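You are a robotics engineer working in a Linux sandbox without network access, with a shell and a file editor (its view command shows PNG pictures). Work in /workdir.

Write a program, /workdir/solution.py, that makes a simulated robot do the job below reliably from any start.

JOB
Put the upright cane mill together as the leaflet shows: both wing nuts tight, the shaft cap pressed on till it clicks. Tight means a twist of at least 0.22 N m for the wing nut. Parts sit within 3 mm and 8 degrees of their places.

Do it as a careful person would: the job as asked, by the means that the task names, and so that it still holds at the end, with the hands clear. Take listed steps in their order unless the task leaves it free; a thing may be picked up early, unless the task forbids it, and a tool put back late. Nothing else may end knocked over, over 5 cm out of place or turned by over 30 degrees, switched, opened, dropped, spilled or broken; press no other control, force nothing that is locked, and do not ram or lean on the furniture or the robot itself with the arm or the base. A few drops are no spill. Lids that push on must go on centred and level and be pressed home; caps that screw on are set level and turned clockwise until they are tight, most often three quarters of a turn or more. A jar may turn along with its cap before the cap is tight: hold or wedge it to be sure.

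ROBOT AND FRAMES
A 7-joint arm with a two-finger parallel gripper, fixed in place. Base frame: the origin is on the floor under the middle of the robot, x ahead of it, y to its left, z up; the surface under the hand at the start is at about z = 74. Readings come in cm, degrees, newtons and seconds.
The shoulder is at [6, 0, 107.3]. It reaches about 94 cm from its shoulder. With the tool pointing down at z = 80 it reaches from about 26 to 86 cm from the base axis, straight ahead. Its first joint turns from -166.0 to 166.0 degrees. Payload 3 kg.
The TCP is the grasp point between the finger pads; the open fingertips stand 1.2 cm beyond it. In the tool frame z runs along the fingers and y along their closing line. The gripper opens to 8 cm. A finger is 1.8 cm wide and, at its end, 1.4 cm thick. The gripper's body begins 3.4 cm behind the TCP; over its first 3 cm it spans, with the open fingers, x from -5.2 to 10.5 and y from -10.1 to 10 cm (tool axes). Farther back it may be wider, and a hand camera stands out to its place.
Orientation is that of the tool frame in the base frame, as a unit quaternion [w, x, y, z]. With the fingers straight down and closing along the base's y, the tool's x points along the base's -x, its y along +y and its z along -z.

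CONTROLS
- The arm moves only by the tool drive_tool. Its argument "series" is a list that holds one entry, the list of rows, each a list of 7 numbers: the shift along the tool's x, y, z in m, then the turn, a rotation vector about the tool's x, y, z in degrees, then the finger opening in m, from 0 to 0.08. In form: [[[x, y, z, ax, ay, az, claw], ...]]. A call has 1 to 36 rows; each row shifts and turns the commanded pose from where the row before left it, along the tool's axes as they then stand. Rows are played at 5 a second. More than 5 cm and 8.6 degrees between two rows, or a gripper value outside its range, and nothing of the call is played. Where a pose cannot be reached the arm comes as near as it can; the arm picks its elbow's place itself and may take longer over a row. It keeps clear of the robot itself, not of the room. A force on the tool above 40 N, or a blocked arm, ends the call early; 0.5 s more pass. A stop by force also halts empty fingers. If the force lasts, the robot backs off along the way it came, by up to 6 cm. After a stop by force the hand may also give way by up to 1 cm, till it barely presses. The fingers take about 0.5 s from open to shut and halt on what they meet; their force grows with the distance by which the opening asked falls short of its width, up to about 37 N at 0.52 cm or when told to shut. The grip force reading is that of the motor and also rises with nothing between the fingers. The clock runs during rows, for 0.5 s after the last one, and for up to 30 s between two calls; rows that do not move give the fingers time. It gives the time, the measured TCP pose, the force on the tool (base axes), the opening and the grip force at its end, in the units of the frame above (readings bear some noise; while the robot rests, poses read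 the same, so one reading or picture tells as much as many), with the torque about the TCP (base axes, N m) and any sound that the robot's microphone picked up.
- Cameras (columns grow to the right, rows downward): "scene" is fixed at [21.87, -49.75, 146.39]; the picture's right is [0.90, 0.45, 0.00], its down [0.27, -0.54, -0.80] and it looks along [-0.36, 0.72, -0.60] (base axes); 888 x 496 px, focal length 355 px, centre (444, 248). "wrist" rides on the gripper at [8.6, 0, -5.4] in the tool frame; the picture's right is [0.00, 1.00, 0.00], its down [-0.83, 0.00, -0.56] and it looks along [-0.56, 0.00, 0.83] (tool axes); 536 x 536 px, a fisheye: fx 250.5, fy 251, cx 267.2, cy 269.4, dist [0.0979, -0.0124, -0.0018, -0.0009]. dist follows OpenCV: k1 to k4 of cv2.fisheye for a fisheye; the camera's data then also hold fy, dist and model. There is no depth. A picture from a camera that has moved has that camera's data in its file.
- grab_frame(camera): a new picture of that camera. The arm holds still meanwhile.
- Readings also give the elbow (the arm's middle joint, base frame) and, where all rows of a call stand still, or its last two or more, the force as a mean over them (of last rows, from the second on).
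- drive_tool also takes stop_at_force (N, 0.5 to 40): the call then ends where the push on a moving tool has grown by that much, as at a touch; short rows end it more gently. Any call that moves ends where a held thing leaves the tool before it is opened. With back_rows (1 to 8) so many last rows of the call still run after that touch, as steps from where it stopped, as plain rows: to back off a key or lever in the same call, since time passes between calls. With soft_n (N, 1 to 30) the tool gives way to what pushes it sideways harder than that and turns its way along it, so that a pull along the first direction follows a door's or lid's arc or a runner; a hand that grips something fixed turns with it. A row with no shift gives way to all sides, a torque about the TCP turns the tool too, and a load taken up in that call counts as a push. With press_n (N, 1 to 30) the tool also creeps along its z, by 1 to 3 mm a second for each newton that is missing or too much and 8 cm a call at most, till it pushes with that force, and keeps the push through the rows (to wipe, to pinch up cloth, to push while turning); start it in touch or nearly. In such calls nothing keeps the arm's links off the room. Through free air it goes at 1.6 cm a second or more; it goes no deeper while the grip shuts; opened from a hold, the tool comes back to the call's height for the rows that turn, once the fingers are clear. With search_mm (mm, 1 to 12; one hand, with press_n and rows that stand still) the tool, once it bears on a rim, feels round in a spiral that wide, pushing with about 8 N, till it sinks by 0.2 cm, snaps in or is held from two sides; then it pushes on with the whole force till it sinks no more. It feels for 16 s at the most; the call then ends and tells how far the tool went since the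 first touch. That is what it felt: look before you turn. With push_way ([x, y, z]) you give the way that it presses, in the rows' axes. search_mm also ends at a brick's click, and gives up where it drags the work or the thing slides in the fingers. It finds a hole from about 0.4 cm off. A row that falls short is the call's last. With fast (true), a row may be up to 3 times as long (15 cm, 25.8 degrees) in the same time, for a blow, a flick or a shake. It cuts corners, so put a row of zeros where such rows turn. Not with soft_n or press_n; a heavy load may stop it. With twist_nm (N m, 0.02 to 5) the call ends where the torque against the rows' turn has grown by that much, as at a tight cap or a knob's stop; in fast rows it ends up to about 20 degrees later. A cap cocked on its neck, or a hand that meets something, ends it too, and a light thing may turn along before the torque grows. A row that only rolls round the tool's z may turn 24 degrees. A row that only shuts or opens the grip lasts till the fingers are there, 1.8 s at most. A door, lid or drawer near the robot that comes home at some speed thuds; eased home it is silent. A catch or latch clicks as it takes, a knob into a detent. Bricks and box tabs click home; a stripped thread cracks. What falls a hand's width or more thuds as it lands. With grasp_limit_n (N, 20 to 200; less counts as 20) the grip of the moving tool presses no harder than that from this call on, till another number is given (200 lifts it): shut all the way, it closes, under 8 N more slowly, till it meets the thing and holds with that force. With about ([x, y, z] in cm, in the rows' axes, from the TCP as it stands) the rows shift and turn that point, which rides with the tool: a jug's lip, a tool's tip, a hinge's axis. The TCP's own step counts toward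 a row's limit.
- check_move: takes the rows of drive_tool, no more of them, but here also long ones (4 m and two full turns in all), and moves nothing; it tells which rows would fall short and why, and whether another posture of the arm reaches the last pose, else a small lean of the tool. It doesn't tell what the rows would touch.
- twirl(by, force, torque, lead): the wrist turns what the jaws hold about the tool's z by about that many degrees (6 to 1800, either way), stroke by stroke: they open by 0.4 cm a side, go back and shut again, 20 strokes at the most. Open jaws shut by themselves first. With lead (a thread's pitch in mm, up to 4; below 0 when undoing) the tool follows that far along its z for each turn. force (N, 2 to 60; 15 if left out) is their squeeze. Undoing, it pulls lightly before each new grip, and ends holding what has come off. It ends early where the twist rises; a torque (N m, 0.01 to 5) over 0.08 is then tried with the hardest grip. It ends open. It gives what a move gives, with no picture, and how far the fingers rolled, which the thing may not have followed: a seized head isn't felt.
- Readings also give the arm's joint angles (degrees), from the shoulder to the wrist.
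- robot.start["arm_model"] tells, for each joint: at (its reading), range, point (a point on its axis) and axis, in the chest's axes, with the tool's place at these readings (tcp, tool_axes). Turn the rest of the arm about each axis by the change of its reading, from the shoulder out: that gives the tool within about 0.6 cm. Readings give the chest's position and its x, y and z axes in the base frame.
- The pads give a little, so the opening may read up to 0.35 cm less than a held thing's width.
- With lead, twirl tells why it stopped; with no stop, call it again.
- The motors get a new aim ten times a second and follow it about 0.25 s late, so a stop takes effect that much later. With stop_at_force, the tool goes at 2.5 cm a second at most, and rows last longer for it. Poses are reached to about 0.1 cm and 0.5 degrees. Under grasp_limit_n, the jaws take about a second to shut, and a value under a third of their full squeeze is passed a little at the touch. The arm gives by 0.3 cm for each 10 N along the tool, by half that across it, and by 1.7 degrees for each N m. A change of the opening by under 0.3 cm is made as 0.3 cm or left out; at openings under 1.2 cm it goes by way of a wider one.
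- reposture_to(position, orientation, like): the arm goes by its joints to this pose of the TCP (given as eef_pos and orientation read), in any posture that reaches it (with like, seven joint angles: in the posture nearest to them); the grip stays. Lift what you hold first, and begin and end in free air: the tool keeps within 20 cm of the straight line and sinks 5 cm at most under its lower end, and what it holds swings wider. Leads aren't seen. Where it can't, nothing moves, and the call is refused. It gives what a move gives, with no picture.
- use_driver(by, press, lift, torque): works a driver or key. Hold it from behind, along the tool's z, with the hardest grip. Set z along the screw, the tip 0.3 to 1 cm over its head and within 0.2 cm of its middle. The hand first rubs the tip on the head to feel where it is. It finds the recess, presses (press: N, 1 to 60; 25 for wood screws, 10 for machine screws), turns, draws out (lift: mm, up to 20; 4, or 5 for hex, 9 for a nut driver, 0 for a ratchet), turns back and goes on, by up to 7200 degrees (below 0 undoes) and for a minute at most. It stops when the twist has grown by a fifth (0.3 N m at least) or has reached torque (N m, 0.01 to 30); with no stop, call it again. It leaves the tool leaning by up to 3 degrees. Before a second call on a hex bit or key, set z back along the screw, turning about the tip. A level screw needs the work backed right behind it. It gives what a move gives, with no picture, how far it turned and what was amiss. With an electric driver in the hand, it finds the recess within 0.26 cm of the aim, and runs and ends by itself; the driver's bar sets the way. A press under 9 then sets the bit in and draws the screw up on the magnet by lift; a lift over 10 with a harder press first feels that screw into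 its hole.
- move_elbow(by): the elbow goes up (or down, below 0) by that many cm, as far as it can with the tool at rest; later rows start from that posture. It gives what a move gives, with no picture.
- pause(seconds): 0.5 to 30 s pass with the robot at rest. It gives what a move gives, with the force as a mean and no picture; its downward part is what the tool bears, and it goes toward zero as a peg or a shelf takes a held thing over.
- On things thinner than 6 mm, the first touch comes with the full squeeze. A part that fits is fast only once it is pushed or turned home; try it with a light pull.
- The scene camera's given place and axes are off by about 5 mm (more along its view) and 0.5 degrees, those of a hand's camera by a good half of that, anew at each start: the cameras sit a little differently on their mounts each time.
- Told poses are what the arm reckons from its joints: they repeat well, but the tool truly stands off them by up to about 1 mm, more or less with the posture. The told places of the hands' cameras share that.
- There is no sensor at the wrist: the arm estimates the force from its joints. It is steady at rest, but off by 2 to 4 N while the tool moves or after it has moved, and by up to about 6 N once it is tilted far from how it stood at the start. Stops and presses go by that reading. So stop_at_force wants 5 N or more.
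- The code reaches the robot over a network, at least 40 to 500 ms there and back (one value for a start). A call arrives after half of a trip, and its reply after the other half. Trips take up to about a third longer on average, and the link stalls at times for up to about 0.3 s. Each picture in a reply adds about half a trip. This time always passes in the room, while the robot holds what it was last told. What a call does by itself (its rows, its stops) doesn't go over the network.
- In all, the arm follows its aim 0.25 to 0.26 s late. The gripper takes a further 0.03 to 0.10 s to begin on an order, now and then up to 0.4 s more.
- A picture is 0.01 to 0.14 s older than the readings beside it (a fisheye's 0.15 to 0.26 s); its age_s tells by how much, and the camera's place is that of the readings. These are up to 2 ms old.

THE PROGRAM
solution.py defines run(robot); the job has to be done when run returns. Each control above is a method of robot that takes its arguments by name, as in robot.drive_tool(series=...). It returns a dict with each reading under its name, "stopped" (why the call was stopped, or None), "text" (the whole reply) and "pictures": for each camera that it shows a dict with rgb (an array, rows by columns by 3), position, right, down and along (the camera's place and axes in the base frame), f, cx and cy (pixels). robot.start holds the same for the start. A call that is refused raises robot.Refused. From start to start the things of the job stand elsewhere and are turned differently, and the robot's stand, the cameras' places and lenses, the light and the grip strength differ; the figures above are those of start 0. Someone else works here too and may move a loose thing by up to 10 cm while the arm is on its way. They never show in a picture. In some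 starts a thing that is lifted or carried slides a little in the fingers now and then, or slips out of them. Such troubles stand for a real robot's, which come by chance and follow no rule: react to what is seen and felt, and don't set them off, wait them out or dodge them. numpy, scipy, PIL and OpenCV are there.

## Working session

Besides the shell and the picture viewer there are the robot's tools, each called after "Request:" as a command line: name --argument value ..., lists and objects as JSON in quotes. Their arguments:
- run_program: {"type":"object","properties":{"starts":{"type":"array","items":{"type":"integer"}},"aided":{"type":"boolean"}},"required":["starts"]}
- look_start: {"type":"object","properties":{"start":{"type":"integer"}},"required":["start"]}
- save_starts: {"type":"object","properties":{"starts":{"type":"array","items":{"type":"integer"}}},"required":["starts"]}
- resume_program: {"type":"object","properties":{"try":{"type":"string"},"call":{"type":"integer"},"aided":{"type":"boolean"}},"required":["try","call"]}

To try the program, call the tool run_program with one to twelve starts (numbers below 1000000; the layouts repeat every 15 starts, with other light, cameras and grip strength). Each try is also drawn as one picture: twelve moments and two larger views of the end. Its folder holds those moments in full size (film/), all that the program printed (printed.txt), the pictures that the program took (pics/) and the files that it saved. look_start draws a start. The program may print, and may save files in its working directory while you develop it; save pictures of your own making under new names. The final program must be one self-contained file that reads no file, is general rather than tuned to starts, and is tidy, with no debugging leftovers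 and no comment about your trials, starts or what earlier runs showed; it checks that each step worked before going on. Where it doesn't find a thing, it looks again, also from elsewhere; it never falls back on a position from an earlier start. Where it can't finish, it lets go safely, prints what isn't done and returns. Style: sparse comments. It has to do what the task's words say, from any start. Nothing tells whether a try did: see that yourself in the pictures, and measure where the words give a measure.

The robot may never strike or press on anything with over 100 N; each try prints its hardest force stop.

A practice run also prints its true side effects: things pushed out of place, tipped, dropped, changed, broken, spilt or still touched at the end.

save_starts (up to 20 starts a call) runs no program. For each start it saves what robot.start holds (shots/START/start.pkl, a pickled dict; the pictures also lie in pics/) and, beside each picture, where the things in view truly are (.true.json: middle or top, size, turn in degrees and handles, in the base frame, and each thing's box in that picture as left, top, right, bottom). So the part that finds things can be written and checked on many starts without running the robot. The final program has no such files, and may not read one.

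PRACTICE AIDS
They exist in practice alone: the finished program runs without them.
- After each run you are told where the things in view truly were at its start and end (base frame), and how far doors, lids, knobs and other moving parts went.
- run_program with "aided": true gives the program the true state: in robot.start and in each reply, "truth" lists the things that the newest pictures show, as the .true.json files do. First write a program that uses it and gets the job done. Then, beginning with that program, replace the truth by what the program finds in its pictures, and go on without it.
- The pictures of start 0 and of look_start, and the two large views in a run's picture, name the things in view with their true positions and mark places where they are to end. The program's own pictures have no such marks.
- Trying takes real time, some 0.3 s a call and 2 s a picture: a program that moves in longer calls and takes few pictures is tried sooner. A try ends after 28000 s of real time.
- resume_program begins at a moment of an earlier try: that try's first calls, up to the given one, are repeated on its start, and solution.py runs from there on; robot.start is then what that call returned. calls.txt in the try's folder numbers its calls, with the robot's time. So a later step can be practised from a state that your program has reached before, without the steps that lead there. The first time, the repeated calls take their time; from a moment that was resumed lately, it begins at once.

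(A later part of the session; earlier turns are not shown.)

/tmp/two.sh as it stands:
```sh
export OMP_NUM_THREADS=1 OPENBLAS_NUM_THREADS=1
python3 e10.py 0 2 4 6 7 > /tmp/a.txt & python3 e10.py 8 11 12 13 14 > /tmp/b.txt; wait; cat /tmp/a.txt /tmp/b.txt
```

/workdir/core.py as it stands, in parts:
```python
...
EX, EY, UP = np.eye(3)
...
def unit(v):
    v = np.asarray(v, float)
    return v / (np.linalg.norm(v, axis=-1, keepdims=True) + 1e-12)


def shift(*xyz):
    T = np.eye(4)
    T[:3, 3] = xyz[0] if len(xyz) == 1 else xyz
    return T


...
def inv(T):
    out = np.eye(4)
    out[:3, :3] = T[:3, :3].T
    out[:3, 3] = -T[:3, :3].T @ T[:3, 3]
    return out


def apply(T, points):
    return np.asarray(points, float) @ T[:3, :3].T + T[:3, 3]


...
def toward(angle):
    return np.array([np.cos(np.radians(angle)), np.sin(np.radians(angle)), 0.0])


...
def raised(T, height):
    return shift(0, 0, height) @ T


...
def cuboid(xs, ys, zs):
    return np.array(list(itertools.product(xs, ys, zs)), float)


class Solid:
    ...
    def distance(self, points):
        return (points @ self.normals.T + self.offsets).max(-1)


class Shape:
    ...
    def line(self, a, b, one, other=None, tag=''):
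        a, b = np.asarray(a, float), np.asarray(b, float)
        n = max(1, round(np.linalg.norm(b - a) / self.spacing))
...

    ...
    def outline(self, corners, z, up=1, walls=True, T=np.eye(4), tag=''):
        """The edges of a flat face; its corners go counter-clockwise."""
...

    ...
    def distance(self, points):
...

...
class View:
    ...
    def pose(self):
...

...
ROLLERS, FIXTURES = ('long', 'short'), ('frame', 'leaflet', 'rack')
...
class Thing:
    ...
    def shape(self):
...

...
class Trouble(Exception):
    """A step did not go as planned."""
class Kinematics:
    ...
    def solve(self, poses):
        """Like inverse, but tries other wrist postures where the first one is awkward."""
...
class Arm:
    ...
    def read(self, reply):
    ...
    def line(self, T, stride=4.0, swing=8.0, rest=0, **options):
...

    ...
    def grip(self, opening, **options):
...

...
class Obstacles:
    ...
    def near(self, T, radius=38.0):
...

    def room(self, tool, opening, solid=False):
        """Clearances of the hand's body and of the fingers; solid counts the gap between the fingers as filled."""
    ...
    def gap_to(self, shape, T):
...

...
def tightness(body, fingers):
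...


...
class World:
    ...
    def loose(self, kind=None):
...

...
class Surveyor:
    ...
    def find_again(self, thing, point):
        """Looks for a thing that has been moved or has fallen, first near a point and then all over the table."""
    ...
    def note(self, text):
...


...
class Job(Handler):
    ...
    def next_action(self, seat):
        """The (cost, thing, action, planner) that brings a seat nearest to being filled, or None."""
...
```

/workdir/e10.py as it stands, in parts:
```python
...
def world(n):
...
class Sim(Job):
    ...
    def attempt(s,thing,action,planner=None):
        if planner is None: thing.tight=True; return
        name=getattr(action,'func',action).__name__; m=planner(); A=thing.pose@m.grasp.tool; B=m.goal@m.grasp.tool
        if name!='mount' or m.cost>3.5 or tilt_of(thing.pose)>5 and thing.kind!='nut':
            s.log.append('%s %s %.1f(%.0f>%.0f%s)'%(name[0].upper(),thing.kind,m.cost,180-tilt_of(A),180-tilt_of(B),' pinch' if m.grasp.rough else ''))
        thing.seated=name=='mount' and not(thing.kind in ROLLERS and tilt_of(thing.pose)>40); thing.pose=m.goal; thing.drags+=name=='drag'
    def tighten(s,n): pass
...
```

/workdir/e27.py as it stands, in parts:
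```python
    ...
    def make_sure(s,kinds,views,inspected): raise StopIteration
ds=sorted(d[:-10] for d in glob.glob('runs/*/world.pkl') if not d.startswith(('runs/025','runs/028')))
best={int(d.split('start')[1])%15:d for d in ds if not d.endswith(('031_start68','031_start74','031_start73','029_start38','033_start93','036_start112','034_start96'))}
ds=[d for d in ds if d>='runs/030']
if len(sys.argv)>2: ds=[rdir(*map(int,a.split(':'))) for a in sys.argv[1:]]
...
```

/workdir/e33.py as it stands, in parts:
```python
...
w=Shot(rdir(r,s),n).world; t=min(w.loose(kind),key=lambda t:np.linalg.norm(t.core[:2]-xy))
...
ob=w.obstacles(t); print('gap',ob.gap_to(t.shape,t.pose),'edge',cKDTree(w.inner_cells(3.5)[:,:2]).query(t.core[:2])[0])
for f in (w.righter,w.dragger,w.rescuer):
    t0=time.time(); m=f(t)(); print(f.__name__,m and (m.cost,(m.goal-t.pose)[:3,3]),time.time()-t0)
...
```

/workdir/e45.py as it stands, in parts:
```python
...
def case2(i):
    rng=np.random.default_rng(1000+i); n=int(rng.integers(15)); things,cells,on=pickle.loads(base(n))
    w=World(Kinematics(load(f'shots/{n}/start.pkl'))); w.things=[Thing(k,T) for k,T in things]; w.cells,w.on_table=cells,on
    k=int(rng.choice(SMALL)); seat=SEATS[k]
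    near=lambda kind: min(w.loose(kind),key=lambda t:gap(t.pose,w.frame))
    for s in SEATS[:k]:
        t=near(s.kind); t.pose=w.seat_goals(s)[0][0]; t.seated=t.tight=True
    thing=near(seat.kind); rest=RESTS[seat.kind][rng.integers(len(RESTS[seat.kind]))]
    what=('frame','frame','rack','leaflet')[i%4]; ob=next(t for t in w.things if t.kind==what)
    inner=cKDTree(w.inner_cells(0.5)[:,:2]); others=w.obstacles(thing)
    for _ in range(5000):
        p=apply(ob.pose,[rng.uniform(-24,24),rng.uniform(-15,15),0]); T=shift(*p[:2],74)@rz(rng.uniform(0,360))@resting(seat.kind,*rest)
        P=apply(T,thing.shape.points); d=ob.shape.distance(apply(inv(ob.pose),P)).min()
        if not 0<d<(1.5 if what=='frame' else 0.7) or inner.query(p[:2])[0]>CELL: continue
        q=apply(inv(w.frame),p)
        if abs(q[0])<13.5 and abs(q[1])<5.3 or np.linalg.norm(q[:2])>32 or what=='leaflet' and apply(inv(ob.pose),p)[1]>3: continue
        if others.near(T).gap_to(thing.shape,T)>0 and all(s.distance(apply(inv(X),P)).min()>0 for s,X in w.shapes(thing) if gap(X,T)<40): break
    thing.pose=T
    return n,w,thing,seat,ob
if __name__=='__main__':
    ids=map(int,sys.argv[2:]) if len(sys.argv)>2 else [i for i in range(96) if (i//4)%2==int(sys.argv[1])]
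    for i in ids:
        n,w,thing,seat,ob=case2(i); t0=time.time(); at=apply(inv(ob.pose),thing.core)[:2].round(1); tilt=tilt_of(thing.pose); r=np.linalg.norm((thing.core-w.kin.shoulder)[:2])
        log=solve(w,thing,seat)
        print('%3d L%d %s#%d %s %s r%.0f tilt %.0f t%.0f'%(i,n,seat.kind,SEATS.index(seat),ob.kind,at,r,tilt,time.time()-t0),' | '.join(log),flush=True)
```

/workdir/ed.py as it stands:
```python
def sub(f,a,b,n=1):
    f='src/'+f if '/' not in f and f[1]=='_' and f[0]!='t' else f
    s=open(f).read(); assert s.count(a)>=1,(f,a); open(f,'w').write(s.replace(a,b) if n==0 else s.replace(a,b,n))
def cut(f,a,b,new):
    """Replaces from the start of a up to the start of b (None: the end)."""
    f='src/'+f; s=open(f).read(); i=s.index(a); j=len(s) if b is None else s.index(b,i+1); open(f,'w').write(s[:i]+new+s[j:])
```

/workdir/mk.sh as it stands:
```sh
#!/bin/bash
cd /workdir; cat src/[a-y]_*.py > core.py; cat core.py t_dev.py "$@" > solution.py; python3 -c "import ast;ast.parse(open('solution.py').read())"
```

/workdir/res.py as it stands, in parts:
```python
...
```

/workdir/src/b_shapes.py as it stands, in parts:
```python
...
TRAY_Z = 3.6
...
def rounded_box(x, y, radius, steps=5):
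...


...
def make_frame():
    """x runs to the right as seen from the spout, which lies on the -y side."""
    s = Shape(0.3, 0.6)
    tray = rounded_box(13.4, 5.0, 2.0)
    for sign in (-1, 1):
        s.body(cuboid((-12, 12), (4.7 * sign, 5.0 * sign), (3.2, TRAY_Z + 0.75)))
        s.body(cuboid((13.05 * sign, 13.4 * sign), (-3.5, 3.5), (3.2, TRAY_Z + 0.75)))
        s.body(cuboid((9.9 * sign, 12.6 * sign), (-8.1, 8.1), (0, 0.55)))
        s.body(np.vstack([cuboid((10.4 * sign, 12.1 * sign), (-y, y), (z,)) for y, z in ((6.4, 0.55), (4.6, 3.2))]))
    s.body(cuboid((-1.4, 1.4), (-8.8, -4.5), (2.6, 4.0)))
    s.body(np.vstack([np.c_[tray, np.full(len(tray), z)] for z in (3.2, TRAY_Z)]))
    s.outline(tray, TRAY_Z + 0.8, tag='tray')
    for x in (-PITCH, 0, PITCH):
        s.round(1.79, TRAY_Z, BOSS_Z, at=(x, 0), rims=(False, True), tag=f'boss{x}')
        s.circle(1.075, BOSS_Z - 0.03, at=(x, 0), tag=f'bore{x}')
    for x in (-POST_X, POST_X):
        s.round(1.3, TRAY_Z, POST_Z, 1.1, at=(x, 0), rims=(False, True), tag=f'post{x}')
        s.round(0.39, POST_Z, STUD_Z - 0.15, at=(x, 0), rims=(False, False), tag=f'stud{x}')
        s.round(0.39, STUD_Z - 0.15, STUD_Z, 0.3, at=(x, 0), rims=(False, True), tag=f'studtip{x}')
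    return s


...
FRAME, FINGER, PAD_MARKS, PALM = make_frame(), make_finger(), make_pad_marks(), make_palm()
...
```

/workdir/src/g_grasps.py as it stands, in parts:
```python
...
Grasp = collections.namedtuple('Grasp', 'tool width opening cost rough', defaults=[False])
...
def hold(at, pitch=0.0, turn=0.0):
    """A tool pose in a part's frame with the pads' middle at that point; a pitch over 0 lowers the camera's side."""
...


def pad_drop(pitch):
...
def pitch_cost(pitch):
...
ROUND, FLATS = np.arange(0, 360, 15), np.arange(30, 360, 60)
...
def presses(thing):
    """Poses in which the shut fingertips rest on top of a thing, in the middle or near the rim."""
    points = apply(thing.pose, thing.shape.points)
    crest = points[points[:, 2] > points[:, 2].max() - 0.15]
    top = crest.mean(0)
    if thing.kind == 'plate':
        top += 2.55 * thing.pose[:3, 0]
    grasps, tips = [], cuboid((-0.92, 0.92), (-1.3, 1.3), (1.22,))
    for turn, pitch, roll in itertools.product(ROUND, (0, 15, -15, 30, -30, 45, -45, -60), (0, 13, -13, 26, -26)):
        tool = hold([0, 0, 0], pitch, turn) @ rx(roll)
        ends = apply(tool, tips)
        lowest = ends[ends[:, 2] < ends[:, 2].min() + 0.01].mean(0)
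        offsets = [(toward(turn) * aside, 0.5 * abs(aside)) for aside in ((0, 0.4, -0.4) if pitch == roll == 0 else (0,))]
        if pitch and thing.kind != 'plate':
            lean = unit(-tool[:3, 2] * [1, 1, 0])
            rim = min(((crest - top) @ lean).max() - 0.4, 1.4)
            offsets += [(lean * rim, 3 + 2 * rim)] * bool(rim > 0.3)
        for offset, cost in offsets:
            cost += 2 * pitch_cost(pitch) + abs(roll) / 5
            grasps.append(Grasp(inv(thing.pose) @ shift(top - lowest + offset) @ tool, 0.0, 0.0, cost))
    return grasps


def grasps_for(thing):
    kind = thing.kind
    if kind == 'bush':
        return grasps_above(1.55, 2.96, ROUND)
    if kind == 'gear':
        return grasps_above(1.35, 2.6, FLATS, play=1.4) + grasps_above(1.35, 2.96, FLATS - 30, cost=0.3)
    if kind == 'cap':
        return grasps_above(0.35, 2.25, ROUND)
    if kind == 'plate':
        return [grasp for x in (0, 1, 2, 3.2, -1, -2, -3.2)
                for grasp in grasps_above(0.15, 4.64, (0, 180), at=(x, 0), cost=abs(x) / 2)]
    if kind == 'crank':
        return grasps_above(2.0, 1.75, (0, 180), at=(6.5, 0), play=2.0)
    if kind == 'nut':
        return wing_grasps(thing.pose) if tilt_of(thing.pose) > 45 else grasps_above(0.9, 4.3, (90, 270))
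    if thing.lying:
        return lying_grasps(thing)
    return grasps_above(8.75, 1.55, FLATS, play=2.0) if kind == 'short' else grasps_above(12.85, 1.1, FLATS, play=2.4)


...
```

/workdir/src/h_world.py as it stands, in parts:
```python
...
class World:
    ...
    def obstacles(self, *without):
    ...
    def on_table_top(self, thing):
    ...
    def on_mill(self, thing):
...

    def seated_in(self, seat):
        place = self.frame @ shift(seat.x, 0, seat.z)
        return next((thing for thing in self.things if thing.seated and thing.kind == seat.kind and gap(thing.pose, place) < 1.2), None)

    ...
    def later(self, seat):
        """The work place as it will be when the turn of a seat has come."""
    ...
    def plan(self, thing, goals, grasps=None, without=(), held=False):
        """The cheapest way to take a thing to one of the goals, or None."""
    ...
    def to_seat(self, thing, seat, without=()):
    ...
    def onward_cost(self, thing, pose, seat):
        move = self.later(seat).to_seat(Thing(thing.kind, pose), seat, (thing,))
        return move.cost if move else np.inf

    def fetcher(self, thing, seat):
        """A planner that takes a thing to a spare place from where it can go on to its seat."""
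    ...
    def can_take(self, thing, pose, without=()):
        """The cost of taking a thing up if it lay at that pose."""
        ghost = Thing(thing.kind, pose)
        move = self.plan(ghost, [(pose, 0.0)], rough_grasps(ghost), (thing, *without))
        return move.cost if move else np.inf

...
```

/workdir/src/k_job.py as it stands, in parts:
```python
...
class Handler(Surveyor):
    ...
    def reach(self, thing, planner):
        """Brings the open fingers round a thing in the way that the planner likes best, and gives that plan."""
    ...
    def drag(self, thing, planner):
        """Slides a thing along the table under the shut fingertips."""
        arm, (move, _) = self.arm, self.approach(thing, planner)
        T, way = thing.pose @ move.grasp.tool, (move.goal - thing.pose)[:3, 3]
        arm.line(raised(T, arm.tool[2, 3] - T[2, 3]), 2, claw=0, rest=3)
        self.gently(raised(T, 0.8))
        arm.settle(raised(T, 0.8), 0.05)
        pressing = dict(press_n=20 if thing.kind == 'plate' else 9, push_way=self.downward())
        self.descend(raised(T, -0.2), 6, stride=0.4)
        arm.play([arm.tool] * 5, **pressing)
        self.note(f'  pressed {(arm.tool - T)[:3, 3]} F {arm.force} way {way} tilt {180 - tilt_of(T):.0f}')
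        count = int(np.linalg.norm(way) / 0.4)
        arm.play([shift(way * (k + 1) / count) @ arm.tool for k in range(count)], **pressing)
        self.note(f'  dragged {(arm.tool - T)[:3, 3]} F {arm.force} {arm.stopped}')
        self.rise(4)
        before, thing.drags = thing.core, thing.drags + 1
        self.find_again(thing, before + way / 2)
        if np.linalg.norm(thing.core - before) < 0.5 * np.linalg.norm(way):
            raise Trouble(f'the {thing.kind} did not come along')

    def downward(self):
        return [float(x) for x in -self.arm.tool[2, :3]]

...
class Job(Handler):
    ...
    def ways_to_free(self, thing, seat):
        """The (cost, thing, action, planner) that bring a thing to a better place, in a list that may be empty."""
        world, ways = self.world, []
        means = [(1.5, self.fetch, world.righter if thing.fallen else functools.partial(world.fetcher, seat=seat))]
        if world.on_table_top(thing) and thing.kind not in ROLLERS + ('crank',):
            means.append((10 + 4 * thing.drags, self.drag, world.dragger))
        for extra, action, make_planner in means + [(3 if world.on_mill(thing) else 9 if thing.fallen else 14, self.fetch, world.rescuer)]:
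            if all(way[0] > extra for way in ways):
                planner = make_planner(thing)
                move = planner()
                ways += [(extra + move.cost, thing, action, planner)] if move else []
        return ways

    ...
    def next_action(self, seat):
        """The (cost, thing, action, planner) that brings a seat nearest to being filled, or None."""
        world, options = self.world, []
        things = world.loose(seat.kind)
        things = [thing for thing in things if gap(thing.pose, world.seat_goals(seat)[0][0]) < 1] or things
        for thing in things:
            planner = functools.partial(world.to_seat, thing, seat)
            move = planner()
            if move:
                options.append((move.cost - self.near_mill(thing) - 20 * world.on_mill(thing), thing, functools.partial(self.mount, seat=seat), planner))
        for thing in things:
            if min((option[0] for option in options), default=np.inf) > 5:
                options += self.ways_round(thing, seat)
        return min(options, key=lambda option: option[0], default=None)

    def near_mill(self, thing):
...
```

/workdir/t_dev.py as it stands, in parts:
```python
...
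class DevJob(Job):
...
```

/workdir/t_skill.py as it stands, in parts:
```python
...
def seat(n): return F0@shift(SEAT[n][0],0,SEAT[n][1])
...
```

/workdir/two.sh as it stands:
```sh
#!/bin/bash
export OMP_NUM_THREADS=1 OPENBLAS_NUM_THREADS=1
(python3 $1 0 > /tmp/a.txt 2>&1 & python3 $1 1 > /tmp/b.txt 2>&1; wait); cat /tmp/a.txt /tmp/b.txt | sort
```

```bash
cd /workdir && python3 - <<'EOF'
from ed import *
sub('g_grasps.py','''    """Poses in which the shut fingertips rest on top of a thing, in the middle or near the rim."""
    points = apply(thing.pose, thing.shape.points)
    crest = points[points[:, 2] > points[:, 2].max() - 0.15]
    top = crest.mean(0)
''','''    """Poses in which the shut fingertips rest on top of a thing."""
    points = apply(thing.pose, thing.shape.points)
    top = points[points[:, 2] > points[:, 2].max() - 0.15].mean(0)
''')
cut('g_grasps.py','''        offsets = [(toward(turn) * aside''','''def grasps_for(thing):''','''        for aside in (0, 0.4, -0.4) if pitch == roll == 0 else (0,):
            cost = 0.5 * abs(aside) + 2 * pitch_cost(pitch) + abs(roll) / 5
            grasps.append(Grasp(inv(thing.pose) @ shift(top - lowest + toward(turn) * aside) @ tool, 0.0, 0.0, cost))
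    return grasps


def tug_way(tool):
    return -4.0 * unit(tool[:3, 2] * [1, 1, 0])


def tugs(thing):
    """Leaning poses beside a thing, from which the open fingers can move in round it and draw it out."""
    points, grasps = apply(thing.pose, thing.shape.points) - thing.core, []
    for turn, pitch, short, rise in itertools.product(ROUND, (15, 25, 35, -30, -45, -55), (0, 0.4, 0.8), (0.25, 0.8)):
        tool = hold(thing.core + UP * (points[:, 2].min() + rise + pad_drop(pitch)), pitch, turn)
        across, way = points @ tool[:3, 1], tug_way(tool)
        tool = shift(way + short * unit(way)) @ tool @ shift(0, (across.max() + across.min()) / 2, 0)
        grasps.append(Grasp(inv(thing.pose) @ tool, np.ptp(across), np.ptp(across) + 1.4, 3 * short + rise + pitch_cost(pitch), True))
    return grasps


''')
sub('b_shapes.py','''    tray = rounded_box(13.4, 5.0, 2.0)
''','''    tray = rounded_box(13.7, 5.0, 2.0)
''')
sub('b_shapes.py','''cuboid((13.05 * sign, 13.4 * sign), (-3.5, 3.5)''','''cuboid((13.25 * sign, 13.7 * sign), (-3.5, 3.5)''')
sub('b_shapes.py','''s.outline(tray, TRAY_Z + 0.8, tag='tray')''','''s.outline(rounded_box(13.4, 5.0, 2.0), TRAY_Z + 0.8, tag='tray')''')
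open('src/h_world.py','a').write('''
    def tugger(self, thing):
        """A planner that draws a thing out from under the tray; its grasp is the pose to set out from."""
        others = self.obstacles(thing).near(thing.pose)

        def planner():
            grasps = []
            for grasp in tugs(thing):
                T = thing.pose @ grasp.tool
                free = others.gap_to(thing.shape, shift(tug_way(T)) @ thing.pose)
                if free > 1:
                    rooms = [others.room(shift(-t * tug_way(T)) @ T, grasp.opening) for t in (0.3, 0.65, 1)]
                    grasps.append(grasp._replace(cost=grasp.cost + 2 * tightness(*np.min(rooms, 0) - 0.1) + max(0, 3 - free)))
            return self.plan(thing, [(thing.pose, 0.0)], [grasp for grasp in grasps if np.isfinite(grasp.cost)])
        return planner
''')
sub('k_job.py','''    def downward(self):''','''    def tug(self, thing, planner):
        """Takes a thing from the side and draws it out along the table."""
        arm, grasp = self.arm, self.reach(thing, planner).grasp
        start, way = arm.tool, tug_way(arm.tool)
        for _ in range(3):
            if arm.line(shift(-way) @ start, 0.6, stop_at_force=8):
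                break
        self.note(f'  moved in {(arm.tool - start)[:3, 3]} of {-way} F {arm.force} {arm.stopped}')
        arm.grip(0)
        self.note(f'  grip {arm.opening} for {grasp.width:.2f} F {arm.force}')
        arm.line(raised(start, 0.1), 0.8, stop_at_force=20)
        arm.grip(grasp.opening)
        self.rise(4)
        self.follow_up(thing, way)

    def follow_up(self, thing, way):
        before, thing.drags = thing.core, thing.drags + 1
        self.find_again(thing, before + way / 2)
        if np.linalg.norm(thing.core - before) < 0.5 * np.linalg.norm(way):
            raise Trouble(f'the {thing.kind} did not come along')

    def downward(self):''')
sub('k_job.py','''        self.rise(4)
        before, thing.drags = thing.core, thing.drags + 1
        self.find_again(thing, before + way / 2)
        if np.linalg.norm(thing.core - before) < 0.5 * np.linalg.norm(way):
            raise Trouble(f'the {thing.kind} did not come along')

    def tug''','''        self.rise(4)
        self.follow_up(thing, way)

    def tug''')
sub('k_job.py','''            means.append((10 + 4 * thing.drags, self.drag, world.dragger))
''','''            means.append((10 + 4 * thing.drags, self.drag, world.dragger))
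            if thing.kind != 'plate' and FRAME.distance(apply(inv(world.frame), thing.core)) < 3.5:
                means.append((10 + 4 * thing.drags, self.tug, world.tugger))
''')
EOF
./mk.sh; sed -i 's/for f in (w.righter,w.dragger,w.rescuer)/for f in (w.tugger,w.dragger,w.rescuer)/; /^for name,G/,$d' e33.py; cat >> e33.py <<'EOF'
m=w.tugger(t)(); T=inv(w.frame)@t.pose@m.grasp.tool; print(m.grasp.cost,T[:3],m.from_joints)
EOF
python3 e33.py 37 119 101 bush 48.3 47; cat > /tmp/x.py <<'EOF'

def tighten(s, nut): raise SystemError('enough')
DevJob.tighten = tighten
DevJob.stand_clear = lambda s: None
EOF
python3 res.py 37 119 101 /tmp/x.py
```

```text
[48.37 47.05 75.34] frame [4.9  5.51 1.35] leaflet [  0.35 -17.57   1.34] 63.305662060987814 0.0 shoulder in leaflet [ -0.49 -80.87  33.31]
gap 1.0726363653383468 edge 0.1256906766490158
tugger (np.float64(5.264311481034229), array([0., 0., 0.])) 3.612339735031128
dragger None 11.175856828689575
rescuer None 6.7279887199401855
5.085802211659417 [[-0.    1.    0.    4.89]
 [ 0.91  0.   -0.42 10.44]
 [-0.42  0.   -0.91  2.29]] [  47.42   66.1     0.08   56.62    0.98   82.26 -177.87]
try 037_start119 call 375 last 19
```

```bash
cd /workdir && python3 - <<'EOF'
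from ed import *
sub('h_world.py','''    def seated_in(self, seat):''','''    def under_tray(self, thing):
        local = apply(inv(self.frame) @ thing.pose, thing.shape.points)
        return bool((np.abs(local) < [13.5, 4.8, 3.2]).all(1).any())

    def seated_in(self, seat):''')
cut('k_job.py','''        world, ways = self.world, []
        means = [(1.5''','''            if all(way[0] > extra for way in ways):''','''        world, ways, snag = self.world, [], 20 * self.world.under_tray(thing)
        means = [(1.5 + snag, self.fetch, world.righter if thing.fallen else functools.partial(world.fetcher, seat=seat))]
        if world.on_table_top(thing) and thing.kind not in ROLLERS + ('crank',):
            means.append((10 + 4 * thing.drags, self.drag, world.dragger))
            if thing.kind != 'plate' and FRAME.distance(apply(inv(world.frame), thing.core)) < 3.5:
                means.append((10 + 4 * thing.drags, self.tug, world.tugger))
        means.append((snag + (3 if world.on_mill(thing) else 9 if thing.fallen else 14), self.fetch, world.rescuer))
        for extra, action, make_planner in means:
''')
sub('k_job.py','''                options.append((move.cost - self.near_mill(thing) - 20 * world.on_mill(thing), thing, functools.partial(self.mount, seat=seat), planner))
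''','''                cost = move.cost - self.near_mill(thing) - 20 * world.on_mill(thing) + 20 * world.under_tray(thing)
                options.append((cost, thing, functools.partial(self.mount, seat=seat), planner))
''')
sub('h_world.py','''        return move.cost if move else np.inf

    def fetcher''','''        return move.cost + 20 * self.under_tray(ghost) if move else np.inf

    def fetcher''')
sub('h_world.py','''        move = self.later(seat).to_seat(Thing(thing.kind, pose), seat, (thing,))
''','''        ghost = Thing(thing.kind, pose)
        move = self.later(seat).to_seat(ghost, seat, (thing,))
''')
EOF
python3 res.py 37 119 101 /tmp/x.py
```

```text
try 037_start119 call 375 last 19
```

Request:
resume_program --try "037_start119" --call 375

```text
start 119: the program ran to its end; ended at 958 s after 61 calls; force stops 0; side effects: none; picture: runs/040_start119/film.png
truly, at the start (base frame, cm): bronze bush middle [57.8, 6.8, 75.1], turned 27.0 degrees; bronze bush middle [48.3, 13.2, 75.1], turned -58.0 degrees; bronze bush middle [58.1, 39.8, 75.1], turned -31.0 degrees; bronze bush middle [60.9, 13.3, 75.1], turned 11.0 degrees; bronze bush middle [37.4, 22.2, 75.1], turned -97.0 degrees; bronze bush middle [76.8, 25.4, 75.1], turned 170.0 degrees; short roller middle [28.1, 41.5, 80.5], turned -17.0 degrees; black gear middle [61.2, 46.7, 75.1], turned -146.0 degrees; long drive roller middle [29.1, 56.7, 82.8], turned 169.0 degrees; black gear middle [59.8, 25.5, 75.1], turned 62.0 degrees; short roller middle [27.6, 81.9, 80.5], turned 123.0 degrees; black gear middle [85.5, 28.6, 75.1], turned -173.0 degrees; green bridge plate middle [9.8, 48.4, 74.7], turned 134.0 degrees; red crank middle [10.2, 59.1, 81.4], turned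 -45.0 degrees; wing nut middle [49.2, 58.8, 74.7], turned -178.0 degrees; wing nut middle [70.3, 19.9, 74.7], turned 67.0 degrees
truly, at the end (base frame, cm): bronze bush middle [44.6, 43.1, 79.3], turned 105.0 degrees; bronze bush middle [41.0, 46.7, 89.9], turned -149.0 degrees; bronze bush middle [41.0, 46.7, 79.3], turned -79.0 degrees; bronze bush middle [37.5, 50.2, 89.9], turned 110.0 degrees; bronze bush middle [44.7, 43.0, 89.9], turned 42.0 degrees; short roller middle [37.5, 50.2, 84.9], turned 79.0 degrees; black gear middle [37.4, 50.2, 87.5], turned -161.0 degrees; long drive roller middle [41.0, 46.7, 87.0], turned 74.0 degrees; black gear middle [41.0, 46.7, 87.5], turned 135.0 degrees; short roller middle [44.6, 43.0, 84.9], turned -101.0 degrees; black gear middle [44.7, 43.0, 87.5], turned 19.0 degrees; green bridge plate middle [41.0, 46.6, 89.5], turned 135.0 degrees; red crank middle [10.2, 59.1, 81.4], turned -45.0 degrees; wing nut middle [49.1, 38.5, 92.1], turned -76.0 degrees; wing nut middle [70.3, 19.9, 74.7], turned 67.0 degrees; black shaft cap middle [65.7, 39.4, 75.0], turned -21.0 degrees
SystemError('enough') | seated 14 troubles 0 pics 14 cpu 37 MB 275
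```

```bash
cd /workdir && cut -c1-230 runs/040_start119/log.txt | grep -v '^ *File\|^ *\^\|^ *~\|^    [a-z]\|travel\|elbow' | head -50
```

```text
 828 tug bush from [48.4 47.  75.3]
 858   seen bush moved [-0.18 -0.18  0.  ] turn [0. 0. 0.] share 0.52 colour 0.75
 858   plan cost 6.2 tilt 25>25 [  47.   65.    0.   58.    1.   82. -178.]
 864   close [0.   0.11 0.  ] [0. 0. 0.] 0.46 view 2
 870   moved in [-2.82 -2.78  0.04] of [-2.8  -2.86 -0.  ] F [-0.2 -0.8  1.3] None
 871   grip 2.86 for 2.96 F [ 0.  -0.5  1.7]
 876 looking for the bush near [49.6 48.4 75.3]
 883   16.0 (array([51.2, 50. , 75.3]), 0, '1.60 0.71')
 894   close (array([51.2, 50. , 75.3]), 0, '1.61 0.69') view 6
 894 mount bush from [51.2 50.  75.3]
 901   seen bush moved [-0.13 -0.05  0.  ] turn [0. 0. 0.] share 0.35 colour 0.79
 901   plan cost 1.7 tilt 20>20 [  45.   56.    1.   74.    8.   68. -160.]
 904   close [-0. -0.  0.] [0. 0. 0.] 0.35 view 8
 911   grip 2.85 for 2.96 off [0.05 0.01 0.05]
 918   in hand [-0.06  0.01 -0.09] [-0.    0.55  0.  ] 0.69/0.69 w 2.85 view 9
 918   aim plate [0.09 0.04] dz 0.01 share 0.66
 923   lowered [-0.03  0.05  0.05] F [1.4 1.1 4.4] 
 926   confirm [-0.02 -0.03  0.  ] 0.0 0.55  view 10
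 926 mount nut from [71.8  2.5 74.8]
 932   seen nut moved [ 0.03 -0.01  0.  ] turn [ 0.    0.   -0.56] share 0.50 colour 0.94
 932   plan cost 0.7 tilt 31>66 [ 4. 68. -0. 55. -5. 88. -8.]
 935   close [0. 0. 0.] [ 0.    0.   -0.25] 0.46 view 12
 939   grip 4.22 for 4.30 off [ 0.03  0.03 -0.1 ]
 948   in hand [ 0.04 -0.01 -0.02] [ 0.06 -0.86  0.34] 0.52/0.52 w 4.22 view 13
 948   aim frame [ 0.05 -0.03] dz 0.01 share 0.59
 954   lowered [0.   0.07 0.1 ] F [-1.4 -0.7  7.1] 
 958   confirm [0.06 0.04 0.01] 0.1 0.47  view 14
 958 tighten nut from [49.2 38.5 92.1]
 958  2635, in assemble
SystemError: enough

 958 END ['tightening a wing nut', 'putting in a wing nut', 'putting in a crank', 'putting in a shaft cap']
```

```bash
cd /workdir && ./mk.sh && python3 - <<'EOF'
s=open('e10.py').read()
s=s.replace("thing.pose=m.goal; thing.drags+=name=='drag'","thing.pose=shift(tug_way(A))@thing.pose if name=='tug' else m.goal; thing.drags+=name in('drag','tug')")
open('e10.py','w').write(s)
s=open('e45.py').read()
s=s.replace("abs(q[1])<5.3","abs(q[1])<4.6").replace("if __name__","Sim.ways_round=Sim.ways_to_free\nif __name__").replace("if not 0<d<(1.5 if","if not 0<d<(1.7 if")
s=s.replace("what=('frame','frame','rack','leaflet')[i%4]","what=('frame','frame','frame','leaflet')[i%4]").replace("range(96)","range(64)")
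s=s.replace("        if others.near(T)","        if i%4<2 and not (abs(q[1])<6.8 and abs(q[0])<15.5): continue\n        if others.near(T)")
s=s.replace("        log=solve(w,thing,seat)\n","        log=solve1(w,thing,seat)\n")
s=s.replace("Sim.ways_round=","""def solve1(w,thing,seat):
    s=Sim(w); loose=w.loose
    for _ in range(5):
        w.loose=lambda kind=None: [thing] if kind==seat.kind else loose(kind)
        o=s.next_action(seat)
        if o is None: return s.log+['FAIL']
        s.attempt(*o[1:])
        if thing.seated or s.log and s.log[-1][0]=='F': return s.log
    return s.log+['FAIL loop']
Sim.ways_round=""")
open('e45.py','w').write(s)
EOF
(time ./two.sh e45.py > /tmp/e45_1.txt; ./two.sh e27.py > /tmp/e27.txt) 2>&1 | tail -3
```

```text
Still running in the background as job /tmp/bash_jobs.1000/b7566f472925 (pid 7127).
```

```bash
cd /workdir; wc -l /tmp/e45_1.txt; (cat /tmp/e45_1.txt; [ -s /tmp/e45_1.txt ] || cat /tmp/a.txt /tmp/b.txt) | sort | cut -c1-140
```

```text
0 /tmp/e45_1.txt
  0 L3 bush#10 frame [-14.8  -6.6] r50 tilt 70 t47 F bush 7.0(25>25 pinch)
  1 L13 bush#11 frame [-14.3   3.9] r69 tilt 70 t87 D bush 30.6(46>46) | F bush 3.2(25>25 pinch)
  2 L9 gear#7 frame [ 2.6 -9.4] r59 tilt 180 t20 F gear 4.8(20>65 pinch)
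  3 L4 bush#2 leaflet [-1.6 -1.5] r79 tilt 70 t46 F bush 5.6(0>0 pinch)
  4 L10 bush#0 frame [14.6  3.3] r62 tilt 0 t16 T bush 7.8(35>35 pinch)
  5 L6 bush#0 frame [4.3 5.5] r64 tilt 70 t51 T bush 2.6(25>25 pinch) | F bush 3.5(25>25 pinch)
  6 L7 gear#7 frame [ 13.  -12.5] r39 tilt 0 t1 
  7 L0 bush#0 leaflet [19.  -1.5] r84 tilt 70 t31 F bush 7.2(25>25 pinch)
  8 L5 bush#2 frame [-14.4  -2.4] r67 tilt 180 t211 FAIL
  9 L10 bush#0 frame [14.7 -0.9] r58 tilt 70 t15 D bush 11.0(60>60) | F bush 1.3(30>40 pinch)
 10 L10 bush#1 frame [ 9.3 10.4] r68 tilt 70 t40 T bush 1.8(15>15 pinch) | F bush 4.3(0>55 pinch)
 11 L4 gear#6 leaflet [-2.8 -3.1] r78 tilt 0 t22 D gear 4.9(0>0) | F gear 4.2(10>10)
 12 L11 gear#6 frame [-4.6 -6.7] r53 tilt 0 t19 D gear 13.9(45>45) | M gear 5.1(40>40)
 13 L2 nut#13 frame [15.5  3.2] r66 tilt 0 t11 T nut 1.7(25>25 pinch)
 14 L8 gear#8 frame [-1.7 -4.8] r54 tilt 0 t23 FAIL
 15 L8 gear#7 leaflet [-8.6 -3.2] r79 tilt 0 t2 F gear 1.1(0>0)
 16 L9 bush#2 frame [14.6 -4.6] r62 tilt 70 t53 T bush 1.7(30>30 pinch) | F bush 2.6(0>0 pinch)
 17 L14 cap#16 frame [14.6  1.4] r60 tilt 180 t262 T cap 7.5(55>55 pinch) | F cap 4.5(50>50 pinch)
 18 L13 bush#11 frame [ 8.5 -6.3] r51 tilt 0 t34 T bush 10.1(15>15 pinch)
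 19 L5 bush#2 leaflet [14.9 -1.5] r77 tilt 0 t1 
 20 L12 bush#10 frame [ 2.3 -5.5] r55 tilt 70 t43 FAIL
 21 L2 gear#7 frame [ 1.2 -6.5] r58 tilt 0 t25 F gear 5.5(25>25 pinch)
 22 L13 bush#0 frame [2.6 4.9] r63 tilt 180 t209 FAIL
 23 L3 gear#7 leaflet [10.2 -2.4] r76 tilt 180 t16 F gear 4.8(20>65 pinch)
 24 L8 gear#6 frame [-15.2   6.5] r69 tilt 180 t21 F gear 4.0(20>65 pinch)
 25 L11 nut#13 frame [14.3 -4.9] r53 tilt 0 t11 T nut 2.3(25>25 pinch) | M nut 4.4(20>20)
 26 L9 bush#2 frame [14.   1.6] r68 tilt 70 t38 FAIL
 27 L9 bush#0 leaflet [ 8.1 -1.1] r89 tilt 0 t13 FAIL
 28 L8 nut#13 frame [ 2.7 -5.6] r52 tilt 97 t20 FAIL
 29 L8 nut#14 frame [-2.1 -6. ] r53 tilt 117 t19 FAIL
 30 L5 bush#2 frame [15.   2.3] r61 tilt 70 t19 T bush 4.5(35>35 pinch) | F bush 2.7(20>50 pinch)
 31 L13 bush#12 leaflet [-5.6 -1.7] r81 tilt 70 t42 D bush 12.6(13>13) | F bush 4.1(0>55 pinch)
 32 L6 nut#14 frame [2.  4.9] r64 tilt 0 t12 T nut 9.4(25>25 pinch)
 33 L8 nut#13 frame [ 4.1 -6.4] r51 tilt 0 t15 D nut 11.2(45>45)
 34 L9 cap#16 frame [0.6 5.4] r74 tilt 90 t52 FAIL
 35 L2 gear#6 leaflet [-17.7  -2.2] r86 tilt 180 t132 FAIL
 36 L5 gear#6 frame [1.2 5.4] r67 tilt 0 t20 FAIL
 37 L5 gear#6 frame [ 2.6 -5.7] r56 tilt 180 t161 FAIL
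 38 L6 gear#6 frame [5.9 7.5] r66 tilt 0 t19 T gear 6.3(25>25 pinch) | F gear 4.3(20>20)
 39 L7 nut#14 leaflet [11.3 -2.4] r68 tilt 117 t7 F nut 4.6(0>0 pinch)
 40 L4 nut#13 frame [3.5 6. ] r64 tilt 117 t20 T nut 4.1(25>25 pinch) | F nut 3.7(30>30 pinch)
 41 L13 nut#14 frame [14.7  3.7] r60 tilt 117 t15 T nut 4.6(45>45 pinch)
 42 L11 gear#7 frame [3.6 7.4] r65 tilt 0 t15 T gear 4.1(15>15 pinch)
 44 L4 bush#0 frame [14.1  4.7] r63 tilt 70 t61 T bush 2.9(45>45 pinch) | F bush 5.6(25>25 pinch)
 45 L10 nut#14 frame [14.2  4.6] r63 tilt 117 t26 T nut 3.1(25>25 pinch) | F nut 3.9(30>30 pinch)
 46 L0 bush#1 frame [ 7.5 10.8] r74 tilt 180 t193 F bush 7.5(25>25 pinch)
 47 L2 bush#10 leaflet [16.5 -1.2] r80 tilt 70 t32 F bush 5.2(0>0 pinch)
 52 L9 gear#6 frame [ 0.1 -6.4] r63 tilt 0 t22 F gear 5.8(25>25 pinch)
 53 L4 nut#14 frame [15.2  4.2] r62 tilt 0 t11 T nut 1.5(25>25 pinch)
 54 L4 bush#0 frame [-0.9  7. ] r65 tilt 70 t4 F bush 5.2(0>55 pinch)
 55 L6 nut#13 leaflet [16.9 -1.7] r79 tilt 0 t7 D nut 2.1(0>0)
 60 L1 cap#16 frame [ 6.1 -5.9] r52 tilt 180 t41 T cap 12.3(15>15 pinch) | F cap 4.6(45>30 pinch)
 61 L14 bush#11 frame [14.4 -0.4] r58 tilt 0 t19 T bush 6.9(35>35 pinch)
```

```bash
cd /workdir && kill -- -7127; sed -i "s/ds=\[d for d in ds if d>='runs\/030'\]/ds=[d for d in ds if d>='runs\/033' and not d.startswith(('runs\/035','runs\/038','runs\/039','runs\/040'))]/; s/not d.startswith(('runs\/025','runs\/028')))/not d.startswith(('runs\/025','runs\/028','runs\/035','runs\/038','runs\/039','runs\/040')))/" e27.py; time ./two.sh e27.py
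```

```text
033:88 long 0.1/1.40
033:89 long 0.1/1.45
033:90 
033:91 long 0.2/1.47
033:92 long 0.0/1.40
033:93 long 0.2/1.56
033:94 
033:95 
034:100 shor 0.2/1.51
034:101 
034:102 
034:108 long 0.1/1.48
034:96 cap 0.2/0.94
034:97 shor 0.3/1.42
034:98 
034:99 
036:103 long 0.1/1.44
036:104 long 0.1/1.58
036:105 shor 0.2/1.34 long 0.2/1.30
036:106 long 0.3/1.47
036:107 long 0.1/1.30
036:109 
036:111 
036:112 shor 0.1/1.56
037:113 
037:114 cap 0.1/0.91
037:115 shor 0.2/1.38
037:116 
037:117 
037:118 long 0.2/1.31
037:119 long 0.1/1.55
037:120 
real	8m31.155s
user	15m47.794s
sys	0m0.657s
```

```bash
cd /workdir && ./mk.sh && tail -3 solution.py | cut -c1-100
```

```text
        end = repr(e); job.note(traceback.format_exc()[-700:])
    job.stand_clear(); job.note(f'END {job.left_undone()}')
    print(end, '| seated', sum(t.seated for t in job.world.things), 'troubles', job.troubles, 'pics'
```

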